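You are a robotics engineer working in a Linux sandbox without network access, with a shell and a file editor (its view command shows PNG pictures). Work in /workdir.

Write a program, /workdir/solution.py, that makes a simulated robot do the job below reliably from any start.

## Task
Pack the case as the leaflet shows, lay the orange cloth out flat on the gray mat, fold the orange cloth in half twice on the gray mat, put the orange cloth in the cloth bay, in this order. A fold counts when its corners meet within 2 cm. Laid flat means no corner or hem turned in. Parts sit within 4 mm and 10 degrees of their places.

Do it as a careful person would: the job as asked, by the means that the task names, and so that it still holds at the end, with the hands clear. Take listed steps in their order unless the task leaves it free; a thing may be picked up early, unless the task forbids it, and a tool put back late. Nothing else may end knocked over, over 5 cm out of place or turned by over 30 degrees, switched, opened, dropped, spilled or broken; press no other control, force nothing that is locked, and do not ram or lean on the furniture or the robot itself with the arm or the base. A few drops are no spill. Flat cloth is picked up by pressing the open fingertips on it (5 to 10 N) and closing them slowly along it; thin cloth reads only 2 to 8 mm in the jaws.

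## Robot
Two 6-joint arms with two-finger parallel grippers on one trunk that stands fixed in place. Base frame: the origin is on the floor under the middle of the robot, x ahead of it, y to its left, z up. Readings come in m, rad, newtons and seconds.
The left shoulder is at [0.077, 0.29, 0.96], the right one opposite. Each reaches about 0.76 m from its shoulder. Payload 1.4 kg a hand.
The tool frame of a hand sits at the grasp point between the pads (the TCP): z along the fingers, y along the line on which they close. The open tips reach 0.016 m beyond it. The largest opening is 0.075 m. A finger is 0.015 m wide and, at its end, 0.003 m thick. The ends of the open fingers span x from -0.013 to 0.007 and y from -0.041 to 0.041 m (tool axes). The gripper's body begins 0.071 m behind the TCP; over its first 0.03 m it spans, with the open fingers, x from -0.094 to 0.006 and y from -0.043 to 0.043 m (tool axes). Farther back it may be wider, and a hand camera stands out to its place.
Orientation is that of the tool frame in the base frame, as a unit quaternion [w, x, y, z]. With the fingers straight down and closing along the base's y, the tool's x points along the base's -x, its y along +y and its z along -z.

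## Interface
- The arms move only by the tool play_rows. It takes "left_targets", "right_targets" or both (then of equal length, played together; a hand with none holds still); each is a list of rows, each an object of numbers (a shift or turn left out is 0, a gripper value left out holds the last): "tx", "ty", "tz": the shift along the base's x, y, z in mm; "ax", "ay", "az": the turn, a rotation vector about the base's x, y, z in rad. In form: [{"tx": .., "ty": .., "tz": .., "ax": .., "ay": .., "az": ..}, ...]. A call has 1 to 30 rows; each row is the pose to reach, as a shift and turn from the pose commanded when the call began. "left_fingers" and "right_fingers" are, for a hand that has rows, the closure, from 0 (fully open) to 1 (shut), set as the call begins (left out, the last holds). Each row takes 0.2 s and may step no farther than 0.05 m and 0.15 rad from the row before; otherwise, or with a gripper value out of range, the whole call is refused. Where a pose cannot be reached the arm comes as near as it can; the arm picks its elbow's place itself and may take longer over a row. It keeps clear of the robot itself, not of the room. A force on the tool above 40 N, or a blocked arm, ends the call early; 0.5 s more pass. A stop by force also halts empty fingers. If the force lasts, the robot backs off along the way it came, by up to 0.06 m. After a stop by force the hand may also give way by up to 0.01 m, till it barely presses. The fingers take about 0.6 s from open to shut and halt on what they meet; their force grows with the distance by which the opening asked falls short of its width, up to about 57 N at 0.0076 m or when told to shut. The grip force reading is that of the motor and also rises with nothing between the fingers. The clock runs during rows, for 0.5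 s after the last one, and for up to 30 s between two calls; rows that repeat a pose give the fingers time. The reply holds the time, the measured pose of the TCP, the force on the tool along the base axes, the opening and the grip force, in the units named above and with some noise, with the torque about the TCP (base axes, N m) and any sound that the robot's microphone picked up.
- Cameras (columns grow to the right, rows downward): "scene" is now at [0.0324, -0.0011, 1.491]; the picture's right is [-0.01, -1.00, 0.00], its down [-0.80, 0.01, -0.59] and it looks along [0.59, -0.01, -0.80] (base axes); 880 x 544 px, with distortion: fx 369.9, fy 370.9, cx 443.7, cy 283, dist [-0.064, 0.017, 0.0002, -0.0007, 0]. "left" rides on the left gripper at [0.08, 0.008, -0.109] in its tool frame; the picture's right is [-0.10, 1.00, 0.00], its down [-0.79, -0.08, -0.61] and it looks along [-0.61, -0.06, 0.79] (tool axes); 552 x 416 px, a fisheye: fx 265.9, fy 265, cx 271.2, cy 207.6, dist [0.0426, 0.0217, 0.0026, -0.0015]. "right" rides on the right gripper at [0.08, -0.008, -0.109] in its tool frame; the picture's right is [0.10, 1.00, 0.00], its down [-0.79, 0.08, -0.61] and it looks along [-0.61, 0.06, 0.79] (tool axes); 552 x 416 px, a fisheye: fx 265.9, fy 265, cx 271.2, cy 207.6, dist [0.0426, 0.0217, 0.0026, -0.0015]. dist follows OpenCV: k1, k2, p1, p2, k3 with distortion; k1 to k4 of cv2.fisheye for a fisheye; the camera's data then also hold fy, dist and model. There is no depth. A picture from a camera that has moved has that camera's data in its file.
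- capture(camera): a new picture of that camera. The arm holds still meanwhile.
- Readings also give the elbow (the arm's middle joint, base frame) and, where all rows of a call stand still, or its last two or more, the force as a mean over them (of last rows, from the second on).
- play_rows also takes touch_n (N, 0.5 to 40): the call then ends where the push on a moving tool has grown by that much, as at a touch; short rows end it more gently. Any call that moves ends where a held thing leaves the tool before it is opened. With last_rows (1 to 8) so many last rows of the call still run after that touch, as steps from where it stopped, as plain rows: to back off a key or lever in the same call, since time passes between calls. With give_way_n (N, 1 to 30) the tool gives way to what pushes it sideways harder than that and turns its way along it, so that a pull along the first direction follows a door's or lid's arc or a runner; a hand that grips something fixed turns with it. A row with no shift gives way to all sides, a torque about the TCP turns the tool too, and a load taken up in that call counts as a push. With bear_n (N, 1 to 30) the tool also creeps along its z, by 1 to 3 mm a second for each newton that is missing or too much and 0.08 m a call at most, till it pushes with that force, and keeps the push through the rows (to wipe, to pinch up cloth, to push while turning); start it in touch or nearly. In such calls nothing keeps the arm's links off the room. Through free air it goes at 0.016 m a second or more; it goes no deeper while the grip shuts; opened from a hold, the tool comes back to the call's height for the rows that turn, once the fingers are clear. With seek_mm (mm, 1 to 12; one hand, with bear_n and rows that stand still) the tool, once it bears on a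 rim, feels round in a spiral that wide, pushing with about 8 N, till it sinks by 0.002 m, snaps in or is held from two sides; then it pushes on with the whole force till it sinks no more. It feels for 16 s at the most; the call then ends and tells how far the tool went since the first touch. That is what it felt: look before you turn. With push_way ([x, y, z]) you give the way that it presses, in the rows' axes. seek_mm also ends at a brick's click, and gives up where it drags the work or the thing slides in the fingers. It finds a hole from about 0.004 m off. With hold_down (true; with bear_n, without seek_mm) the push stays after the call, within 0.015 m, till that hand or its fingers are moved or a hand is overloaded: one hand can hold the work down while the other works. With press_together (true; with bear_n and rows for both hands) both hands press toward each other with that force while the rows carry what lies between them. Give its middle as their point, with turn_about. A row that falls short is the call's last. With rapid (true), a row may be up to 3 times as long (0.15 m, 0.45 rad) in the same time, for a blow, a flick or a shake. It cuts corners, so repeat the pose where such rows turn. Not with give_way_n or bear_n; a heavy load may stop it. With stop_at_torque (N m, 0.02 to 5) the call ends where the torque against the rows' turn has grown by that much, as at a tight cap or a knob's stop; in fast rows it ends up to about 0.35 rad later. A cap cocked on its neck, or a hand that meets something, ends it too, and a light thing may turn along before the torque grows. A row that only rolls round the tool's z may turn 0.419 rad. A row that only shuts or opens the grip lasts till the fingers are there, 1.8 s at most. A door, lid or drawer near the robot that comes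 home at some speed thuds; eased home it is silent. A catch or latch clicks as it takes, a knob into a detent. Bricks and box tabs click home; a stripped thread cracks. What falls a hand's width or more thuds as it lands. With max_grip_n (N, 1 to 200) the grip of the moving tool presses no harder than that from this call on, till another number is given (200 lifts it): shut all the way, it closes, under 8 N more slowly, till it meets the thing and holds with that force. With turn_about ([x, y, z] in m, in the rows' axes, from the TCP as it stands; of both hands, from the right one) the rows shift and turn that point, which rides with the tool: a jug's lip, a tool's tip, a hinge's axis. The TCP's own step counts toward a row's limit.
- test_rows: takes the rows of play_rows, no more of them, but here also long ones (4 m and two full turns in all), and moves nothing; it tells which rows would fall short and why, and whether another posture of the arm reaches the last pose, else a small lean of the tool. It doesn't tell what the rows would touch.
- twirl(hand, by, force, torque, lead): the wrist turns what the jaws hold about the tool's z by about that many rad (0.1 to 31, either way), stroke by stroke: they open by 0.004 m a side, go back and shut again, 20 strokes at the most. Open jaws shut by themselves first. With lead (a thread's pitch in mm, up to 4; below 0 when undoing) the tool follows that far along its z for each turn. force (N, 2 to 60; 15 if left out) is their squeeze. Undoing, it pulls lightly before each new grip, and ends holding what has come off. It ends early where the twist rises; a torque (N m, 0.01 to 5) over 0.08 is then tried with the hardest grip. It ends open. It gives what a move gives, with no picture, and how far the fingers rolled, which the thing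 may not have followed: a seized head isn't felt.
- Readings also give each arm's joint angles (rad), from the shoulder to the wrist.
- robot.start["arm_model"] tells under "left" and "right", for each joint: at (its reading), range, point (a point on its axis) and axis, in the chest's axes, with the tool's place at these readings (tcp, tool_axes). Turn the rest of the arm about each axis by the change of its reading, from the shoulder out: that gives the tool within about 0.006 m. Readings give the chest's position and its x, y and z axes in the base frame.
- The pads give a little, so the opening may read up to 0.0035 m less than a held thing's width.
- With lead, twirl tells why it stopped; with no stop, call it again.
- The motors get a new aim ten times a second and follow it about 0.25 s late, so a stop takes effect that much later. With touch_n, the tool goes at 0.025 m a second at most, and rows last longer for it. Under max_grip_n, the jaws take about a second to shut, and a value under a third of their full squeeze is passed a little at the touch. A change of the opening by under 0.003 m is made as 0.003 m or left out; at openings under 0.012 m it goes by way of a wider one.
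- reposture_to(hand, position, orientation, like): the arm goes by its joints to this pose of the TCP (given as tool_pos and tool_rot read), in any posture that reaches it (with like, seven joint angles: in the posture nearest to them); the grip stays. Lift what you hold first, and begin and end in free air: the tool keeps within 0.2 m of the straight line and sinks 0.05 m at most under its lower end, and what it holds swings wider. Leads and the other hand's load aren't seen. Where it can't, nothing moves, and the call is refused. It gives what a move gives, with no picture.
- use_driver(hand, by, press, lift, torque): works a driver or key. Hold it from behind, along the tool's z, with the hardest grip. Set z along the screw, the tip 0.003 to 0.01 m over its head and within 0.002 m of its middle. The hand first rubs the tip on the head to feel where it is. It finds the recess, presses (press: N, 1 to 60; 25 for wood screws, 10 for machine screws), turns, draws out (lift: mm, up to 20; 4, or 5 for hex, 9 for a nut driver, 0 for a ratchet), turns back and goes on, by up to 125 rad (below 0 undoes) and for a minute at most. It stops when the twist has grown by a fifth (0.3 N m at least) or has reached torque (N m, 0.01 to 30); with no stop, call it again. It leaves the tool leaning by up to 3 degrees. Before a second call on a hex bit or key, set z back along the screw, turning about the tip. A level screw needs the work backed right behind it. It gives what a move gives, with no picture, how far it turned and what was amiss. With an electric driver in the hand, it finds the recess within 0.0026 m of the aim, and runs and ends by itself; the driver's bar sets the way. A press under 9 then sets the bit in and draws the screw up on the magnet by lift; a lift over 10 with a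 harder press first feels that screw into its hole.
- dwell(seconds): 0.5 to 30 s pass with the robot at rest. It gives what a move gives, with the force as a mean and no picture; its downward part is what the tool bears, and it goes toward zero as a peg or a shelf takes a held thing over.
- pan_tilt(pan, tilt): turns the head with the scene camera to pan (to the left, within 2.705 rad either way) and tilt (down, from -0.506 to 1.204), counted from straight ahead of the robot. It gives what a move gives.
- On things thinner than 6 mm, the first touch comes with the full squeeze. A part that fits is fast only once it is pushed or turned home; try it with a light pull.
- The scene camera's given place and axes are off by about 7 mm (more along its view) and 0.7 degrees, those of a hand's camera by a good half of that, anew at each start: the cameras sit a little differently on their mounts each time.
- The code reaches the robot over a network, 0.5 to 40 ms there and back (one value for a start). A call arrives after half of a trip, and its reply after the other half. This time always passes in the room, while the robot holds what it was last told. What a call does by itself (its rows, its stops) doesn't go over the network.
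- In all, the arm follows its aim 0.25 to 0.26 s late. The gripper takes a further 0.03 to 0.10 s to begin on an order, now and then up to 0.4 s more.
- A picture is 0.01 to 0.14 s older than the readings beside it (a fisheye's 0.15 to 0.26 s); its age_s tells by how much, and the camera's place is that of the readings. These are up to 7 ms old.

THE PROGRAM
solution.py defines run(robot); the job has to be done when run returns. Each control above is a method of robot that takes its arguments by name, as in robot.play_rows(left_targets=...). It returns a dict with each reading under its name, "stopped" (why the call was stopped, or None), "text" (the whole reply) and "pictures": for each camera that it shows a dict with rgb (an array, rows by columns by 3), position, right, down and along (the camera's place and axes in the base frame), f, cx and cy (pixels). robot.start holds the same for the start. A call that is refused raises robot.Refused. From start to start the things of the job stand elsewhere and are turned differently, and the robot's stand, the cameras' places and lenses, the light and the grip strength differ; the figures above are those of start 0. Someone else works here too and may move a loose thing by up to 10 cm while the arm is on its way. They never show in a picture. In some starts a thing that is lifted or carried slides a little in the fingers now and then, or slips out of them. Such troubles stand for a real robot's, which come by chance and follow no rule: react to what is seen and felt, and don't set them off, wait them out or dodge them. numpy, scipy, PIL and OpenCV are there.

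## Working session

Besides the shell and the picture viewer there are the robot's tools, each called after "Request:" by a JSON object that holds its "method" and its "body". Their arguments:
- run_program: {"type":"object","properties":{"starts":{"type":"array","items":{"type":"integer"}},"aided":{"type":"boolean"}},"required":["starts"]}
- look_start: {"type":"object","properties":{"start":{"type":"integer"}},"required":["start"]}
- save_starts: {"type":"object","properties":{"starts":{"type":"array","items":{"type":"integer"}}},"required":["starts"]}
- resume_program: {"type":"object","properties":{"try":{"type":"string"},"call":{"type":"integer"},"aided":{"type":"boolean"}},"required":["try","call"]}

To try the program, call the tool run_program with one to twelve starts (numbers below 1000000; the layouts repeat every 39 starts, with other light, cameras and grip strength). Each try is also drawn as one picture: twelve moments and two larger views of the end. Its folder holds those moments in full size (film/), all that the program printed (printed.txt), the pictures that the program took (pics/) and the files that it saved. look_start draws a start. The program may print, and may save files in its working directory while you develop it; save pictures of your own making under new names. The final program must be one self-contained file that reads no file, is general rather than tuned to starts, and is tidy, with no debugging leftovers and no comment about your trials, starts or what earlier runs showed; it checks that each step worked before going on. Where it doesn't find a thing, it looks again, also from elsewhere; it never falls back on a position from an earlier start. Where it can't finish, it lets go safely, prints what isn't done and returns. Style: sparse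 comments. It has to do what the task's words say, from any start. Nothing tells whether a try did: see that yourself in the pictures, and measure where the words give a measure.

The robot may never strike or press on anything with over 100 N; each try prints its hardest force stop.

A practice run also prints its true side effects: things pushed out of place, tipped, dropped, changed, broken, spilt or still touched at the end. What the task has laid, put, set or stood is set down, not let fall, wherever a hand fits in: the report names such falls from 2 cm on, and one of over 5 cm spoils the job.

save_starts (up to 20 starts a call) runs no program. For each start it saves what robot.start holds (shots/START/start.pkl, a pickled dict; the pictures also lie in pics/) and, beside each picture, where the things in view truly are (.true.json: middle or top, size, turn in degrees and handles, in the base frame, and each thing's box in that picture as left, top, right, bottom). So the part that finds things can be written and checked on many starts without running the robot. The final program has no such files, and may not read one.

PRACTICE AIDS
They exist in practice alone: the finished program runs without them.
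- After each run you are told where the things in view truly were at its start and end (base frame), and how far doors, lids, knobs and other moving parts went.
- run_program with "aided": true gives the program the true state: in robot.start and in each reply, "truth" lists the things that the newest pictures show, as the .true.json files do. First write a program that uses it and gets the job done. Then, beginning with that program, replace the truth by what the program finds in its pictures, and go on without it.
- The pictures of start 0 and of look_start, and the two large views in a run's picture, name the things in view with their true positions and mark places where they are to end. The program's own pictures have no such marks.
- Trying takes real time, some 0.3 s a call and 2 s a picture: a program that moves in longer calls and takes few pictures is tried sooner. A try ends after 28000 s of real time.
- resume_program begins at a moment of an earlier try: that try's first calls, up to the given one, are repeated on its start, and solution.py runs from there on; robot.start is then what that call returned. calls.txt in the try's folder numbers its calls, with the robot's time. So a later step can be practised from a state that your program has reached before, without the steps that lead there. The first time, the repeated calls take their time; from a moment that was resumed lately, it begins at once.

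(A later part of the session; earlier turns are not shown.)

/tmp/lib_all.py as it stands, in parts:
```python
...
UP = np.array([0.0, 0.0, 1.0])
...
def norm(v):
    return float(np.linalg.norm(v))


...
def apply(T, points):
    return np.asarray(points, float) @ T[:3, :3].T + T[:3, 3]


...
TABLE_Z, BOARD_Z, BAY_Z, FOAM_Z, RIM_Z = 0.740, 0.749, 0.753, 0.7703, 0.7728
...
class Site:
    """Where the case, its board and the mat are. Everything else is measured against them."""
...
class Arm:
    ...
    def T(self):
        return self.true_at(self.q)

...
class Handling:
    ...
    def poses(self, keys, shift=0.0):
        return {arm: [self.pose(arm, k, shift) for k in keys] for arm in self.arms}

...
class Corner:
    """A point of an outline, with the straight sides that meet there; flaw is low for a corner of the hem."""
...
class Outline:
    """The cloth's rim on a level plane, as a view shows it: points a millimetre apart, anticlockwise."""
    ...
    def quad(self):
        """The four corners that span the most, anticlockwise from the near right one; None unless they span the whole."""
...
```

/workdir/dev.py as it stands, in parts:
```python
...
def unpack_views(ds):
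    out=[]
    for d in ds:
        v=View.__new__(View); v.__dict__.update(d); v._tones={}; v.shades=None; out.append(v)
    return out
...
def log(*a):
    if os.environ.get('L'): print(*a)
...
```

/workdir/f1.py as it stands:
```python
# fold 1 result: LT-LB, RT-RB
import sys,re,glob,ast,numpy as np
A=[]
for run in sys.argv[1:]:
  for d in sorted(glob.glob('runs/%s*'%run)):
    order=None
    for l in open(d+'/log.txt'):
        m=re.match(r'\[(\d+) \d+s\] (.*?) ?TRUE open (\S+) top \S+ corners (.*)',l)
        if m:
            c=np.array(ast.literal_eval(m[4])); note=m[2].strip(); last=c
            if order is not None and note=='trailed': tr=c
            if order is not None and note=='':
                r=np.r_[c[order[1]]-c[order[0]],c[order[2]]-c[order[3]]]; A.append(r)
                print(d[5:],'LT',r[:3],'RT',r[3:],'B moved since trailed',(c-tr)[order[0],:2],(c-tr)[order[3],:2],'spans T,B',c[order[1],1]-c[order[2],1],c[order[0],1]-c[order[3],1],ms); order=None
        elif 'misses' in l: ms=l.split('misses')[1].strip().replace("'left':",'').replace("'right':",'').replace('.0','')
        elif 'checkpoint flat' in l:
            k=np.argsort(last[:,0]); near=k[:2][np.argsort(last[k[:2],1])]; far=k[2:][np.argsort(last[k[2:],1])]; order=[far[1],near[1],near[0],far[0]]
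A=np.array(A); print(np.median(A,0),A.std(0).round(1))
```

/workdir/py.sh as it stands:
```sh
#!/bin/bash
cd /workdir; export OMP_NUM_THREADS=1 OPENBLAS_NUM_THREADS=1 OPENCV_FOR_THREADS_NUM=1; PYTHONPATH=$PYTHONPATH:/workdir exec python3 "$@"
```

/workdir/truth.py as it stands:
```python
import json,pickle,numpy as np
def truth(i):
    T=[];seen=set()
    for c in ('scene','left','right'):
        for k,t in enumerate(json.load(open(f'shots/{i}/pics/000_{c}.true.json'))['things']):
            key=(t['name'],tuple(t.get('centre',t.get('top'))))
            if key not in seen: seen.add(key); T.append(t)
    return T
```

```bash
cd /workdir; cat src/h_pinch.py; cat /tmp/cr.py; echo ------; cat /tmp/cr2.py; cat /tmp/full.py; cat rel.py
```

```text
NIB, JAWS = vec(0.0, 0.0, 0.014), 0.03
STIFFNESS = vec(75, 75, 75, 15, 15, 15)
# The hand as balls (tool x, y, z, radius), and the arm's as shares of its links (link, share, radius).
HAND_BALLS = np.array([(x, y, -0.085, 0.026) for x in (-0.076, -0.044, -0.012) for y in (-0.032, 0.0, 0.032)]
                      + [(-0.044, 0, -0.135, 0.04), (-0.03, 0, -0.045, 0.038), (-0.008, 0, -0.008, 0.022),
                         (0.045, 0, -0.118, 0.01), (0.086, 0, -0.116, 0.016)])
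ARM_BALLS = ((0, 0.3, 0.055), (0, 0.65, 0.055), (1, 0.0, 0.055), (1, 0.35, 0.045), (1, 0.7, 0.045), (2, 0.0, 0.05),
             (2, 1.0, 0.053))
RADII = np.r_[HAND_BALLS[:, 3], [ball[2] for ball in ARM_BALLS]].astype(np.float32)
LEANS, ROLLS = (-0.3, -0.15, 0.0, 0.15, 0.3, 0.45, 0.6, 0.72), (-0.5, -0.25, 0.0, 0.25, 0.5)


def heading_of(way):
    return float(np.arctan2(way[1], way[0]))


def towards(angle):
    return vec(np.cos(angle), np.sin(angle), 0.0)


def nib_poses(point, angles):
    """For rows of yaw, lean and roll: the tool's poses that have the lowest edge of the shut fingertips at the point."""
    R = Rotation.from_euler("ZYX", np.reshape(angles, (-1, 3)) * (1, -1, -1)).as_matrix() @ DOWN
    T = np.tile(np.eye(4), (len(R), 1, 1))
    T[:, :3, :3] = R
    T[:, :3, 3] = point - R @ NIB - (R[:, 2] @ (FINGER_FACE[:2] - NIB).T).min(1)[:, None] * UP
    return T


def lowering(yaw, way):
    """The sign of the roll that lowers the finger on this side."""
    return np.sign(towards(yaw + np.pi / 2) @ way)


def balls_of(arm, T):
    """The middles of the balls that stand for the arm, for each of the tool's poses."""
    joints = arm.chain.postures(T)[2]
    links = [joints[:, k] * (1 - share) + joints[:, k + 1] * share for k, share, _ in ARM_BALLS]
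    hand = HAND_BALLS[:, :3] @ T[:, :3, :3].transpose(0, 2, 1) + T[:, None, :3, 3]
    return np.concatenate([hand, np.stack(links, 1)], 1).astype(np.float32)


def arms_apart(first, second):
    """The least gap between two arms, for each pose of the one with each of the other."""
    a, b = first.reshape(-1, 3) - first[0, 0], second.reshape(-1, 3) - first[0, 0]
    distance = np.sqrt(np.maximum(dot(a, a)[:, None] + dot(b, b) - 2 * a @ b.T, 0))
    return (distance.reshape(len(first), len(RADII), len(second), -1) - RADII[:, None, None] - RADII).min((1, 3))


class Stances:
    """The ways in which a hand can have its tips at a point and slide on: rows of yaw, lean and roll, each with a cost."""

    def __init__(self, arm, point, angles, cost, slide=None):
        self.arm, self.point, self.slides = arm, point, [np.zeros(3)] + ([] if slide is None else [slide])
        margin = np.min([self._margins(nib_poses(point + slide, angles)) for slide in self.slides], 0)
        cost = cost + 0.4 * (np.maximum(0.3 - margin, 0) / 0.25) ** 2
        keep = np.flatnonzero(margin > 0.07)
        keep = keep[np.argsort(cost[keep])][:120]
        self.angles, self.T, self.cost = angles[keep], nib_poses(point, angles)[keep], cost[keep]

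    def _margins(self, T):
        q, bend, _ = self.arm.chain.postures(T)
        q, limits = q - self.arm.errors[:6], self.arm.chain.limits
        return np.minimum(np.minimum(q - limits[:, 0], limits[:, 1] - q).min(1), bend - 0.34)

    def sound(self, k, room, opening, rise):
        near, poses = room.around(self.point, 0.3), [shifted(self.T[k], slide) for slide in self.slides]
        return (all(room.clearance(T, opening, near)[0] > 0.009 and room.over_case(T, opening) and self.arm.ease(T) > 0
                    for T in poses) and (not rise or self.arm.ease(shifted(poses[-1], rise * UP)) > -0.03))


def best_stances(choices, room, opening, rise=0.0):
    """The cheapest stance of each hand that keeps it clear of the room and the other arm, and the cost of them."""
    if not all(len(choice.cost) for choice in choices):
        return None, np.inf
    total = choices[0].cost[:, None] + (choices[1].cost if len(choices) > 1 else 0.0)
    if len(choices) > 1:
        apart = arms_apart(*(balls_of(choice.arm, choice.T) for choice in choices))
        total = np.where(apart > 0.02, total + (np.maximum(0.045 - apart, 0) / 0.02) ** 2, np.inf)
    while np.isfinite(total.min()):
        picks = np.unravel_index(np.argmin(total), total.shape)
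        unsound = [n for n, choice in enumerate(choices) if not choice.sound(picks[n], room, opening, rise)]
        if not unsound:
            return [choice.angles[k] for choice, k in zip(choices, picks)], float(total.min())
        for n in unsound:
            np.moveaxis(total, n, 0)[picks[n]] = np.inf
    return None, np.inf


class Handling:
    """How one or two hands pinch the cloth at the first of their points and carry it through the others.

    closings are the headings along which the fingers should close, turns how far the cloth has turned at each point;
    held gives the stances of hands that hold it already, slides how far they go on from the last point, and dips, for
    each point, toward which side and how far they should roll."""

    def __init__(self, room, routes, closings=None, turns=None, held=None, slides=None, opening=JAWS, slack=0.45,
                 rolls=ROLLS, dips=None):
        self.arms, self.opening, self.slides, self.cost = list(routes), opening, slides or {}, np.inf
        self.routes = {arm: np.array(route) for arm, route in routes.items()}
        self.count, self.helpers = len(self.routes[self.arms[0]]), []
        self.rolls, self.dips = np.array(rolls), np.zeros((self.count, 3)) if dips is None else dips
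        self.turns = turns or {arm: np.zeros(self.count) for arm in self.arms}
        starts = [([held[arm] for arm in self.arms], 0.0)] if held else self._starts(room, closings, slack)
        for first, cost in starts:
            angles, cost = self._follow(room, first, cost)
            if cost < self.cost:
                self.cost, self.angles = cost, {arm: np.array(angles)[:, n] for n, arm in enumerate(self.arms)}

    @property
    def feasible(self):
        return bool(np.isfinite(self.cost))

    def _starts(self, room, closings, slack):
        grid = np.array(list(itertools.product(np.linspace(-slack, slack, 7), LEANS, (0.0,))))
        cost = (grid[:, 0] / slack) ** 2 + (grid[:, 1] / 0.9) ** 2
        slides = self.slides if self.count == 1 else {}
        choices = [[Stances(arm, self.routes[arm][0], grid + (wrap(closings[arm] + turn), 0, 0), cost, slides.get(arm))
                    for turn in (-np.pi / 2, np.pi / 2)] for arm in self.arms]
        return sorted((best_stances(both, room, self.opening, 0.03) for both in itertools.product(*choices)),
                      key=lambda start: start[1])

    def _follow(self, room, first, total):
        angles = [first]
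        for k in range(1, self.count):
            if total >= self.cost:
                return None, np.inf
            choices, last = [], k == self.count - 1
            for n, arm in enumerate(self.arms):
                yaw, before = first[n][0] + self.turns[arm][k], angles[-1][n]
                wanted = vec(yaw, 0, towards(yaw + np.pi / 2) @ self.dips[k])
                steps = np.r_[-0.8, -0.4, -0.2, 0, 0.2, 0.4, 0.8, wanted[0] - before[0] + vec(-0.3, -0.15, 0, 0.15, 0.3)]
                options = np.array(list(itertools.product(before[0] + steps[np.abs(steps) < 1.1], LEANS, wanted[2] + self.rolls)))
                change = options - before - (self.turns[arm][k] - self.turns[arm][k - 1], 0, 0)
                cost = ((options - wanted) / ((0.25, 0.8, 0.1) if last else (0.8, 1.0, 0.7))) ** 2 + (change / 0.9) ** 2
                choices.append(Stances(arm, self.routes[arm][k], options, cost.sum(1), self.slides.get(arm) if last else None))
            picks, cost = best_stances(choices, room, self.opening if last else 0.0, 0.03 * last)
            angles.append(picks)
            total += cost * (1 if last else 1 / self.count)
        return angles, total

    def assist(self, room, arm, point):
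        """Adds the other hand, to bear on a point while this one takes hold, if there is room for it."""
        grid = np.array(list(itertools.product(np.linspace(-0.9, 0.9, 7), LEANS, arm.side * vec(0.45, 0.6))))
        choices = [Stances(own, self.routes[own][0], self.angles[own][:1], np.zeros(1)) for own in self.arms]
        picks = best_stances([*choices, Stances(arm, point, grid, np.sum(grid ** 2, 1))], room, self.opening, 0.03)[0]
        if picks:
            self.arms, self.helpers = [*self.arms, arm], [arm]
            self.routes[arm], self.angles[arm] = point[None], picks[-1][None]

    def only(self, arm):
        own = copy.copy(self)
        own.arms = [arm]
        return own

    def shift(self, shifts):
        for arm, shift in shifts.items():
            self.routes[arm] = self.routes[arm] + shift

    def pose(self, arm, k, shift=0.0):
        return nib_poses(self.routes[arm][k] + shift, self.angles[arm][k])[0]

    def poses(self, keys, shift=0.0):
        return {arm: [self.pose(arm, k, shift) for k in keys] for arm in self.arms}

    def above(self, room, k, height, back=0.0):
        """Poses over one of the points, drawn back toward the shoulders, turned as little as may be from those there."""
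        grid = np.array(list(itertools.product((-0.3, 0, 0.3), LEANS, ROLLS)))
        choices = []
        for arm in self.arms:
            options = grid + (self.angles[arm][k][0], 0, 0)
            way = (self.routes[arm][k] - arm.base) * (1, 1, 0)
            point = self.routes[arm][k] + height * UP - unit(way) * np.clip(norm(way) - 0.27, 0, back)
            choices.append(Stances(arm, point, options, np.sum((options - self.angles[arm][k]) ** 2, 1) / 0.2))
        picks = best_stances(choices, room, self.opening)[0] or [self.angles[arm][k] for arm in self.arms]
        return {choice.arm: nib_poses(choice.point, row)[0] for choice, row in zip(choices, picks)}


def pressing(arm, T, force):
    """Joint angles to command so that the tool at this pose pushes with that force."""
    q = arm.joints_for(T, arm.aimed)[0]
    return q + force @ arm.chain.forward(q)[1][:3] / STIFFNESS
from dev import *
import re,ast
rows=[]
for run in sys.argv[1:]:
 for d in sorted(glob.glob('runs/%s*'%run)):
  V=pickle.load(open(d+'/views.pkl','rb')); site=Site.__new__(Site); site.__dict__.update(V.pop('site')); order=None; st=None
  for l in open(d+'/log.txt'):
    m=re.match(r'\[(\d+) \d+s\] (.*?) ?TRUE open (\S+) top \S+ corners (.*)',l)
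    if m:
        c=np.array(ast.literal_eval(m[4])); note=m[2].strip(); last=c
        if st=='f1' and note=='arrived': arr=(int(m[1]),c[order])
        if st=='f1' and note=='':
            st=None; fin=c[order]
            if np.linalg.norm(fin[:,None]-fin,axis=2).max()>60: continue
            o0=Outline(unpack_views([V[before]])[0],site); q=o0.quad(); into=unit(q[3].point+q[2].point-q[0].point-q[1].point); ahead=np.cross(into,UP)
            out=[]
            for n,cc in (arr,(int(m[1]),fin)):
                o=Outline(unpack_views([V[n]])[0],site); own=np.c_[(o.rim-q[3].point)@ahead,(o.rim-q[3].point)@into]*1000
                LB=apply(site.poses['mat'],cc[0]/1000+TABLE_Z*UP)-q[3].point; LB=vec(LB@ahead,LB@into)*1000
                cr=[np.median(own[(abs(own[:,0]-x)<10)&(own[:,1]<-80),1]) for x in (25,65,105)]
                hem=own[(own[:,0]>4)&(own[:,0]<20),1].max()
                out+=[*cr,hem,LB[1]]
            off=(fin[2:]-fin[:2].mean(0))@into
            rows.append([*out,*off]); print(d[5:],np.round(out[:5]),np.round(out[5:]),off.round(),w,'pushed',((arr[1][0]-b0[0])@into).round(),((fin[0]-arr[1][0])@into).round())
        if note=='': before=int(m[1]); b0=c[order] if order else None
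    elif 'checkpoint flat' in l:
        k=np.argsort(last[:,0]); near=k[:2][np.argsort(last[k[:2],1])]; far=k[2:][np.argsort(last[k[2:],1])]; order=[far[1],near[1],near[0],far[0]]
    elif 'checkpoint f1' in l: st='f1'
    elif st=='f1' and '  shut' in l: w=l.split()[-2:]
R=np.array(rows); off=R[:,10:].mean(1)
for name,x in (('arr near seen',R[:,3]-R[:,0]),('arr mid seen',R[:,3]-R[:,1]),('arr near true',R[:,4]-R[:,0]),('arr mid true',R[:,4]-R[:,1]),('arr near only',-R[:,0]),('arr mid only',-R[:,1]),('fin near true',R[:,9]-R[:,5]),('fin mid true',R[:,9]-R[:,6])):
    p=np.polyfit(x,off,1); print(name,p.round(2),'zero at',(-p[1]/p[0]).round(1),'resid',(off-np.polyval(p,x)).std().round(1),'of',off.std().round(1),(off-np.polyval(p,x)).round())
------
from dev import *
import re,ast
rows=[]
for run in sys.argv[1:]:
 for d in sorted(glob.glob('runs/%s*'%run)):
  V=pickle.load(open(d+'/views.pkl','rb')); site=Site.__new__(Site); site.__dict__.update(V.pop('site')); order=None; st=None
  for l in open(d+'/log.txt'):
    m=re.match(r'\[(\d+) \d+s\] (.*?) ?TRUE open (\S+) top \S+ corners (.*)',l)
    if m:
        c=np.array(ast.literal_eval(m[4])); note=m[2].strip(); last=c
        if st=='f1' and note=='top': top=(int(m[1]),c[order])
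        if st=='f1' and note=='arrived': arr=(int(m[1]),c[order])
        if st=='f1' and note=='':
            st=None; fin=c[order]
            if np.linalg.norm(fin[:,None]-fin,axis=2).max()>60: continue
            o0=Outline(unpack_views([V[before]])[0],site); q=o0.quad(); into=unit(q[3].point+q[2].point-q[0].point-q[1].point); ahead=np.cross(into,UP)
            out=[]
            for n,cc in (top,arr,(int(m[1]),fin)):
                o=Outline(unpack_views([V[n]])[0],site); own=np.c_[(o.rim-q[3].point)@ahead,(o.rim-q[3].point)@into]*1000
                LB=apply(site.poses['mat'],cc[0]/1000+TABLE_Z*UP)-q[3].point; LB=vec(LB@ahead,LB@into)*1000
                cr=[np.median(own[(abs(own[:,0]-x)<10)&(own[:,1]<-80),1]) for x in (20,65,105)]
                hem=np.median(own[(own[:,0]>8)&(own[:,0]<30)&(own[:,1]>-20),1])
                out+=[*cr,hem,LB[1]]
            off=(fin[2:]-fin[:2].mean(0))@into
            rows.append([*out,*off]); print(d[5:],np.round(out[:5]),np.round(out[5:10]),np.round(out[10:]),off.round())
        if note=='': before=int(m[1]); b0=c[order] if order else None
    elif 'checkpoint flat' in l:
        k=np.argsort(last[:,0]); near=k[:2][np.argsort(last[k[:2],1])]; far=k[2:][np.argsort(last[k[2:],1])]; order=[far[1],near[1],near[0],far[0]]
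    elif 'checkpoint f1' in l: st='f1'
R=np.array(rows); off=R[:,15:].mean(1); Lf=R[:,14]-R[:,10]; La=R[:,9]-R[:,5]
for y,yn in ((off,'off'),(La,'La')):
  for name,x in (('top near',R[:,3]-R[:,0]),('top mid',R[:,3]-R[:,1]),('top far',R[:,3]-R[:,2]),('top all',R[:,3]-R[:,:3].mean(1))):
    p=np.polyfit(x,y,1); print(yn,name,p.round(2),'mean',x.mean().round(1),x.std().round(1),'resid',(y-np.polyval(p,x)).std().round(1),'of',y.std().round(1),(y-np.polyval(p,x)).round())
PICS=('arrived','shut')
LIMIT=520
def experiment(robot): MAIN(robot); log('END')
# corners relative to the bottom one (LB), in stack order LT RT RB, from fold 2 on
import sys,re,glob,ast,numpy as np
for run in sys.argv[1:]:
  for d in sorted(glob.glob('runs/%s*'%run)):
    rows=[];order=None;out=''
    for l in open(d+'/log.txt'):
        m=re.match(r'\[(\d+) \d+s\] (.*?) ?TRUE open (\S+) top \S+ corners (.*)',l)
        if m:
            c=np.array(ast.literal_eval(m[4])); note=m[2].strip(); last=c
            if order is not None and np.linalg.norm(c[:,None]-c,axis=2).max()<200 and note!='trailed':
                r=c[order]-c[order[0]]; out+=' | %s %s [%d]'%(note[:3] or '-',' '.join('%d,%d,%d'%tuple(p) for p in r[1:]),np.linalg.norm(c[:,None]-c,axis=2).max())
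        elif 'checkpoint flat' in l:
            k=np.argsort(last[:,0]); near=k[:2][np.argsort(last[k[:2],1])]; far=k[2:][np.argsort(last[k[2:],1])]; order=[far[1],near[1],near[0],far[0]]
        elif 'BADFOLD' in l: order=None; out+=' BAD'
        elif order is not None and '  shut' in l and 'f1' in seen: w=l.split(); out+=' {%.1f@%d}'%(float(w[-2])*1000,float(w[-1]))
        elif order is not None and ' area' in l and l.strip().endswith(']') and out: out+=' L'+l.strip().split('[')[-1][:-1].replace('  ',' ')
        if 'checkpoint' in l: seen=l.split()[3]
    if out: print(d[5:],out)
```

```bash
cd /workdir; python3 f1.py 044; grep -E "area|DO |BRUSH|gains|BAD|checkpoint" runs/044_start22/log.txt | cut -c1-170
```

```text
044_start15 LT [3 0 0] RT [7 1 2] B moved since trailed [-10   0] [-22   2] spans T,B 260 261 { [2, 2],  [-5, -3]}
044_start16 LT [ 8 -2  1] RT [ 3 -5 -1] B moved since trailed [-22   0] [-16   0] spans T,B 264 261 { [-15, 6],  [-8, 3]}
044_start17 LT [10  0  0] RT [ 3 -4 -1] B moved since trailed [-27  -1] [-10  -1] spans T,B 262 258 { [-13, 5],  [-3, 3]}
044_start18 LT [-6 -2  2] RT [9 4 2] B moved since trailed [-8 -3] [-25  -3] spans T,B 255 261 { [-2, -17],  [10, -20]}
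044_start20 LT [ 9  0 -5] RT [14 -7  0] B moved since trailed [-19   0] [-23   2] spans T,B 265 258 { [-9, -6],  [-8, -7]}
044_start21 LT [ 7 -4  0] RT [ 8 -3 -1] B moved since trailed [-23   1] [-17  -1] spans T,B 260 261 { [-12, 7],  [-7, 5]}
044_start23 LT [-1  2  1] RT [ 0 -2  1] B moved since trailed [-17  -3] [-14  -2] spans T,B 264 260 { [-16, -3],  [-7, -9]}
044_start24 LT [ 6 -1 -5] RT [ 2 -1  1] B moved since trailed [-12   2] [-17   2] spans T,B 264 264 { [-4, 6],  [-9, 0]}
044_start26 LT [ 7 -1  1] RT [-7  1  0] B moved since trailed [-19  -1] [-6 -1] spans T,B 260 262 { [-11, 5],  [-4, 4]}
044_start26 LT [-2  2  1] RT [ 3 -4  2] B moved since trailed [-13  -1] [-18   0] spans T,B 262 256 { [-7, -4],  [-5, -3]}
044_start27 LT [ 6 -4  1] RT [ 5 -4  0] B moved since trailed [-22   0] [-11   1] spans T,B 260 260 { [-10, 4],  [-8, 4]}
044_start29 LT [ 7 -4  1] RT [ 4 -3  0] B moved since trailed [-23   1] [-15  -1] spans T,B 262 263 { [-11, 7],  [-10, 4]}
[ 6.5 -1.   1.   3.5 -3.   0. ] [4.8 2.  2.2 5.  2.9 1.1]
[27 62s] area 0.296 x(-70,-36 a120 f1.7) 2(-17,7 a81 f0.9) x(-35,188 a101 f1.1) x(-82,209 a67 f4.0) 3(-198,58 a91 f0.4) [160  68 212 190]
[29 62s] DO drag 4.1841 
[41 98s] area 0.372 x(-131,-163 a153 f5.6) 2(-92,-189 a92 f0.4) x(11,75 a86 f0.8) 0(-16,88 a126 f2.7) x(-74,66 a103 f1.6) 3(-195,-7 a94 f0.6) [284  85 142 208]
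[44 104s] DO lay 4.1675 
[67 140s] area 0.501 x(-179,-111 a150 f5.1) 2(-178,-146 a93 f0.8) x(29,-6 a119 f1.7) 0(-161,138 a88 f0.6) x(-174,111 a148 f6.8) x(-184,67 a129 f2.5) [250 239  74 214]
[69 140s] DO lay 5.8976 
[93 178s] area 0.883 2(-95,-155 a92 f0.5) x(138,-158 a110 f1.9) 0(152,91 a97 f0.7) 3(-79,101 a100 f0.6) [234 250 232 257]
[93 178s] gains [57, 34, 14, 32] [[-52, -1], [-21, -10], [-23, 5], [-56, 6]]
[104 198s] area 0.950 2(-154,-156 a90 f0.3) x(88,-158 a127 f2.7) x(103,-143 a133 f2.9) 0(116,87 a98 f0.7) 3(-137,107 a98 f0.6) [243 247 255 264]
[104 198s] gains [1, 24, 25, 12] [[-1, 0], [19, -10], [5, 8], [-5, 1]]
[115 216s] area 0.959 2(-133,-171 a91 f0.4) x(105,-170 a127 f2.2) x(128,-142 a135 f2.5) 0(123,96 a82 f1.0) 3(-129,89 a98 f0.7) [239 267 253 261]
[115 216s] gains [10, 25, 2, 15] [[-10, 8], [15, 3], [1, 1], [-10, 11]]
[126 235s] area 0.957 2(-129,-173 a90 f0.8) x(113,-169 a127 f2.1) x(134,-143 a131 f2.4) 0(123,96 a85 f0.6) 3(-128,88 a96 f0.6) [242 265 251 262]
[126 235s] gains [11, 22, 1, 16] [[-12, 7], [9, 3], [0, 3], [-13, 10]]
[137 253s] area 0.955 2(-124,-175 a90 f0.7) x(117,-168 a130 f2.1) x(138,-144 a130 f2.4) 0(125,98 a82 f0.9) 3(-127,85 a96 f0.6) [241 267 253 261]
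[137 253s] gains [15, 23, 0, 15] [[-16, 8], [7, 5], [-4, 3], [-16, 12]]
[148 272s] area 0.957 2(-121,-177 a91 f0.7) x(118,-168 a128 f2.1) x(140,-143 a127 f2.2) 0(125,97 a83 f0.9) 3(-127,84 a99 f0.7) [240 266 252 261]
[148 272s] gains [16, 24, 0, 17] [[-17, 9], [7, 6], [-5, 4], [-17, 12]]
[159 292s] area 0.958 2(-124,-177 a94 f0.6) x(116,-171 a127 f2.1) x(136,-147 a128 f2.4) 0(125,94 a85 f0.8) 3(-127,83 a99 f0.7) [241 266 252 260]
[159 292s] BRUSH [ 0.136  -0.1716] 0.0147 0.2151
[169 312s] area 0.961 2(-102,-201 a90 f0.7) x(139,-194 a131 f2.1) x(160,-170 a131 f2.3) 0(146,71 a84 f0.8) 3(-106,59 a96 f0.6) [242 266 253 261]
[172 318s] DO lay 4.6346 
[195 353s] area 0.937 2(-184,-149 a94 f0.5) x(49,-131 a131 f2.2) x(68,-107 a135 f2.7) 0(51,134 a85 f0.6) 3(-180,113 a103 f0.9) [234 265 233 263]
[195 353s] gains [1, 33, 59, 31] [[38, 4], [69, -5], [58, -5], [26, 6]]
[206 371s] area 0.954 2(-107,-167 a92 f0.4) x(125,-140 a129 f2.1) x(144,-114 a132 f2.5) 0(116,126 a85 f0.5) 3(-130,93 a99 f0.8) [233 267 249 262]
[206 371s] gains [20, 32, -1, 18] [[-27, 6], [4, -7], [0, -9], [-17, 9]]
[217 390s] area 0.953 2(-113,-172 a84 f0.6) x(123,-148 a134 f2.5) x(145,-125 a128 f2.2) 0(124,116 a82 f0.9) 3(-123,90 a98 f0.6) [262 243 250 262]
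[217 390s] gains [21, 7, 21, 20] [[-21, 10], [-15, -22], [-8, 0], [-24, 12]]
[228 408s] area 0.958 2(-113,-172 a84 f0.7) x(123,-154 a128 f2.1) x(145,-129 a131 f2.3) 0(125,114 a83 f0.9) 3(-123,90 a98 f0.8) [262 244 250 262]
[228 408s] gains [21, 7, 19, 19] [[-21, 8], [-16, -20], [-9, 0], [-25, 10]]
[239 425s] area 0.973 2(-138,-162 a82 f0.7) x(99,-140 a131 f2.3) x(121,-116 a132 f2.3) 0(104,125 a86 f0.6) 3(-157,104 a93 f0.4) [263 242 263 267]
[239 425s] gains [-2, 7, 22, 4] [[-4, 10], [0, -21], [3, 1], [1, 9]]
[250 443s] area 0.963 2(-138,-160 a85 f0.5) x(97,-151 a126 f2.1) x(116,-130 a136 f3.0) 0(111,114 a90 f0.3) 3(-148,104 a93 f0.4) [256 245 261 265]
[250 443s] BRUSH [ 0.1185 -0.149 ] 0.0141 0.1969
[260 464s] area 0.969 2(-121,-183 a80 f0.9) x(120,-173 a128 f2.2) x(142,-149 a129 f2.3) 0(132,92 a92 f0.4) 3(-127,82 a92 f0.5) [266 242 259 266]
[260 464s] gains [11, 0, 22, 14] [[-13, 11], [-13, -8], [-15, 13], [-21, 10]]
[271 482s] area 0.963 2(-119,-183 a80 f0.9) x(119,-173 a125 f2.1) x(139,-149 a132 f2.5) 0(131,91 a95 f0.8) 3(-127,82 a93 f0.5) [238 265 258 266]
[273 482s] DO lay 5.1254 OVER
[296 517s] area 0.623 x(-123,-145 a130 f2.3) x(-101,-163 a132 f2.9) x(36,-142 a101 f0.8) x(9,125 a82 f0.7) 0(-159,91 a95 f0.5) [160 269 172 240]
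[296 517s] BRUSH [-0.1198 -0.1664] 0.0141 0.0629
```

```bash
cd /workdir; python3 rel.py 044 | cut -c1-420
```

```text
044_start15  {2.3@52} | top 3,1,1 7,-119,114 12,-126,120 [174] | arr 4,2,0 20,-28,39 26,-34,43 [60] | - 3,1,-1 8,14,-1 8,12,2 [16] L138 135 126 139 | hel 3,1,0 9,13,-1 6,10,2 [15] | shu 3,2,0 8,14,-1 5,11,2 [16] | arr 3,1,0 8,8,2 8,5,5 [11] | bay 2,1,0 7,7,2 8,5,5 [10]
044_start16  {3.1@10} | top 7,-3,1 14,-89,99 16,-95,107 [143] | arr 4,-2,1 6,-8,23 15,-26,35 [46] | - 4,-2,2 2,2,9 -1,-10,2 [14] L139 132 128 131 | hel 4,-2,2 3,3,9 0,-8,3 [12] | shu 4,-2,2 2,2,8 -1,-10,3 [13] | arr 3,-3,1 3,-2,7 1,-15,3 [15] | bay 3,-3,1 3,-2,7 0,-15,3 [15]
044_start17  {3.4@10} | top 9,0,0 22,-72,108 18,-101,106 [147] | arr 8,0,1 7,5,18 18,-16,33 [40] | - 8,0,1 3,2,3 3,-10,2 [12] L136 132 131 132 | hel 7,0,2 1,0,4 2,-12,3 [13] | shu 7,0,2 0,0,3 1,-14,3 [15] | arr 5,0,2 0,2,3 -4,-21,0 [23] | bay 5,0,2 0,2,4 -5,-25,0 [27]
044_start18  {2.6@19} | top -6,-3,1 8,-123,116 1,-130,105 [169] | arr -8,-2,2 10,-13,37 6,-41,25 [48] | - -9,-2,2 3,6,6 -3,-3,10 [14] L137 133 134 128 | hel -9,-1,2 4,7,5 -2,-5,7 [15] | shu -9,-2,2 3,6,6 -2,-5,7 [14] | arr -10,-2,1 4,1,7 -4,-12,8 [15] | bay -11,-2,1 4,1,5 -4,-11,6 [15]
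044_start20  {2.8@5} | top 10,-1,-5 22,-104,108 22,-118,101 [158] | arr 10,2,-2 31,-7,29 33,-10,17 [43] | - 5,2,3 23,23,6 17,-8,5 [33] L135 130 128 125 | hel 6,3,3 23,23,5 16,-8,7 [32] | shu 5,3,2 22,23,4 13,-8,5 [32] | arr 1,-10,4 18,-2,10 10,-31,7 [33] | bay 1,-9,4 19,-1,10 8,-29,6 [30]
044_start21  {2.2@51} | top 7,-4,0 31,-64,90 13,-107,109 [153] | arr 7,-1,2 -1,-6,8 14,-14,17 [26] | - 7,-2,1 -2,-11,2 2,-18,3 [18] L135 132 132 134 | hel 7,-1,1 -2,-10,2 3,-18,4 [18] | shu 6,-2,1 -3,-11,2 1,-19,3 [19] | arr 6,0,2 -4,-7,2 -4,-24,1 [26] | bay 6,-1,2 -4,-8,2 -4,-27,1 [27]
044_start23  {3.1@15} | top -1,1,1 3,-106,105 7,-107,106 [150] | arr -1,2,4 10,-13,41 12,-16,37 [44] | - -2,2,1 -1,13,2 0,8,6 [13] L137 133 130 135 | hel -2,2,1 -1,13,2 4,6,6 [13] | shu -2,3,1 -2,13,2 2,6,7 [13] | arr -3,1,2 0,5,3 0,-2,5 [7] | bay -2,1,2 0,4,3 0,-3,5 [7]
044_start24  {2.6@52} | top 6,0,-5 4,-106,105 8,-119,90 [152] | arr 4,1,-4 12,-14,26 20,-17,27 [39] | - 4,1,-2 8,12,4 7,5,10 [14] L136 128 124 141 | hel 3,0,-2 7,10,4 7,0,7 [12] | shu 3,1,-2 8,11,4 7,0,8 [14] | arr 4,1,-2 13,8,3 14,-3,6 [15] | bay 3,1,-2 12,7,3 13,-3,6 [14]
044_start26  {2.6@56} | top 7,-1,1 29,-130,114 38,-127,108 [175] | arr 6,0,1 22,-41,35 32,-41,26 [58] | - 5,0,1 -4,25,0 4,26,5 [26] L141 145 123 141 BAD L128 271 123 262 {2.3@57} | top -2,2,1 25,-130,106 11,-124,108 [170] | arr -4,3,1 24,-41,22 14,-33,26 [56] | - -4,2,1 6,19,11 2,3,10 [22] L138 127 118 144 BAD
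044_start27  {2.5@25} | top 6,-4,1 9,-94,99 35,-127,73 [150] | arr 4,-1,1 5,-2,28 25,-47,24 [58] | - 3,0,1 -2,13,3 -2,8,10 [14] L137 143 121 133 BAD
044_start29  {2.9@6} | top 7,-4,1 4,-98,98 9,-99,102 [142] | arr 6,-3,2 1,-12,34 11,-27,34 [44] | - 5,-3,2 -4,4,2 -2,-7,2 [11] L135 136 128 131 | hel 5,-2,2 -3,5,2 0,-6,3 [11] | shu 5,-2,2 -4,4,2 -2,-7,2 [11] | arr 4,-3,2 -4,0,2 -6,-14,0 [15] | bay 4,-2,2 -4,1,2 -6,-14,0 [15]
```

```bash
cd /workdir; cat > /tmp/fl2.py <<'E'
from dev import *
import re,ast
for run in sys.argv[1:]:
 for d in sorted(glob.glob('runs/%s*'%run)):
  try: V=pickle.load(open(d+'/views.pkl','rb'))
  except Exception: continue
  site=Site.__new__(Site); site.__dict__.update(V.pop('site'))
  for l in open(d+'/log.txt'):
    m=re.match(r'\[(\d+) \d+s\] (.*?) ?TRUE open (\S+) top (\S+) corners (.*)',l)
    if m and not m[2].strip(): last=(int(m[1]),np.array(ast.literal_eval(m[5])),m[3],m[4])
    if 'checkpoint flat' in l:
        o=Outline(unpack_views([V[last[0]]])[0],site); q=o.quad(); T=apply(site.poses['mat'],last[1]/1000+TABLE_Z*UP); out=''
        for c in q:
            e=Corner(o.rim,c.index,np.arange(25,70)); k=np.linalg.norm(T-c.point,axis=1).argmin()
            out+=' | f%.1f a%3d b%4.1f t%4.1f z%2d'%(c.flaw,np.degrees(c.angle),1000*np.min(np.linalg.norm(o.rim-e.apex,axis=1)),1000*(T[k]-c.point)@c.inward,last[1][k,2])
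        print(d[5:],last[0],last[2],last[3],out)
E
./py.sh /tmp/fl2.py 040 041 042 043 044
```

```text
043_start1 482 0.9700 0.7460  | f0.5 a 93 b 3.5 t-0.4 z 1 | f0.6 a 90 b 2.4 t 0.3 z 1 | f0.5 a 85 b 3.6 t-1.6 z 1 | f0.5 a 89 b 2.9 t-0.0 z 1
043_start10 337 0.9800 0.7460  | f0.5 a 91 b 2.0 t 0.1 z 1 | f0.5 a 93 b 3.4 t-0.8 z 1 | f0.3 a 88 b 3.7 t-1.1 z 2 | f0.3 a 89 b 3.0 t 0.1 z 1
043_start12 396 0.9700 0.7470  | f0.7 a 93 b 3.9 t 0.7 z 1 | f0.8 a 99 b 5.4 t-3.8 z 1 | f0.5 a 94 b 5.4 t-1.9 z 1 | f0.6 a 95 b 4.4 t-1.6 z 1
043_start13 428 0.9700 0.7490  | f0.5 a 89 b 2.7 t-0.5 z 1 | f0.5 a 85 b 1.0 t 0.8 z 5 | f0.5 a 94 b 7.0 t-0.9 z 1 | f0.3 a 87 b 2.9 t 0.4 z 1
043_start2 309 0.9700 0.7470  | f0.5 a 84 b 0.7 t-0.8 z 1 | f0.6 a 97 b 4.2 t-0.2 z 1 | f0.4 a 88 b 2.8 t-0.8 z 1 | f0.4 a 90 b 4.5 t 1.6 z 1
043_start2 513 0.9300 0.7510  | f0.9 a 88 b15.0 t 1.0 z 2 | f1.9 a100 b 9.6 t13.0 z 0 | f0.9 a 99 b 6.6 t-1.1 z 1 | f1.3 a 94 b 7.3 t 4.5 z 1
043_start5 477 0.9500 0.7480  | f1.0 a 78 b 2.3 t 2.4 z 1 | f0.7 a 95 b 3.5 t-2.1 z 1 | f0.5 a 93 b 6.3 t 2.1 z 5 | f0.3 a 87 b 0.4 t-0.6 z 1
044_start15 117 0.9700 0.7480  | f0.2 a 88 b 2.3 t-0.4 z 1 | f0.4 a 93 b 0.5 t-2.1 z 1 | f0.3 a 87 b 2.8 t-1.0 z 1 | f0.2 a 89 b 3.8 t 0.1 z 1
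044_start16 97 0.9700 0.7460  | f0.6 a 94 b 6.9 t 0.2 z 1 | f0.4 a 93 b 3.8 t-0.3 z 1 | f0.4 a 87 b 3.4 t-0.7 z 3 | f0.4 a 91 b 2.5 t-0.4 z 1
044_start17 118 0.9700 0.7460  | f0.6 a 89 b 4.0 t 1.1 z 1 | f1.2 a 98 b 5.0 t-2.3 z 1 | f0.6 a 85 b 3.0 t-0.3 z 1 | f0.5 a 97 b 3.9 t-2.6 z 1
044_start18 150 0.9500 0.7480  | f0.6 a 95 b 4.8 t-0.6 z 3 | f0.3 a 88 b 4.7 t 0.1 z 1 | f0.5 a 90 b 3.7 t-1.6 z 1 | f0.9 a 84 b 1.8 t 1.7 z 3
044_start20 154 0.9600 0.7470  | f0.7 a 87 b 1.8 t 1.2 z 1 | f0.3 a 91 b 4.8 t-1.5 z 1 | f1.0 a 98 b 6.0 t-3.2 z 1 | f0.4 a 88 b 0.9 t-0.2 z 2
044_start21 143 0.9800 0.7480  | f0.3 a 90 b 3.4 t 0.3 z 1 | f1.1 a103 b 6.6 t-2.4 z 1 | f0.2 a 90 b 4.0 t-0.7 z 1 | f0.5 a 94 b 2.6 t-1.3 z 1
044_start23 199 0.9600 0.7470  | f0.6 a 95 b 4.5 t-0.3 z 2 | f0.2 a 91 b 5.7 t-0.6 z 1 | f0.6 a 85 b 2.4 t 1.3 z 3 | f0.4 a 90 b 2.3 t-0.8 z 1
044_start24 206 0.9600 0.7490  | f0.6 a 87 b 4.5 t 1.1 z 4 | f0.3 a 90 b 2.4 t-1.4 z 1 | f0.3 a 89 b 2.1 t-0.4 z 1 | f0.5 a 93 b 3.2 t-0.9 z 1
044_start26 94 0.9700 0.7490  | f0.5 a 86 b 3.1 t 0.3 z 1 | f0.4 a 88 b 2.9 t 4.7 z 9 | f0.3 a 88 b 3.0 t-1.1 z 2 | f0.3 a 90 b 4.4 t-0.9 z 1
044_start26 208 0.9600 0.7490  | f0.2 a 91 b 1.1 t-1.7 z 1 | f0.6 a 94 b 5.6 t-2.0 z 1 | f0.9 a 87 b 4.4 t-0.7 z 1 | f0.4 a 90 b 3.0 t-0.3 z 1
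044_start27 107 0.9700 0.7460  | f0.3 a 87 b 2.7 t 0.1 z 1 | f0.7 a 98 b 4.3 t-0.4 z 1 | f0.5 a 85 b 3.5 t-0.8 z 1 | f0.3 a 91 b 3.8 t-0.8 z 1
044_start27 298 0.9700 0.7490  | f0.5 a 94 b 3.1 t 0.4 z 1 | f0.4 a 90 b 1.3 t-2.4 z 1 | f1.1 a104 b13.9 t-1.7 z 1 | f0.4 a 92 b 3.7 t-0.5 z 2
044_start29 106 0.9700 0.7450  | f0.4 a 87 b 1.6 t-1.3 z 1 | f0.9 a102 b 6.0 t-1.3 z 1 | f0.2 a 90 b 3.6 t-1.1 z 1 | f0.5 a 94 b 3.4 t-0.7 z 1
```

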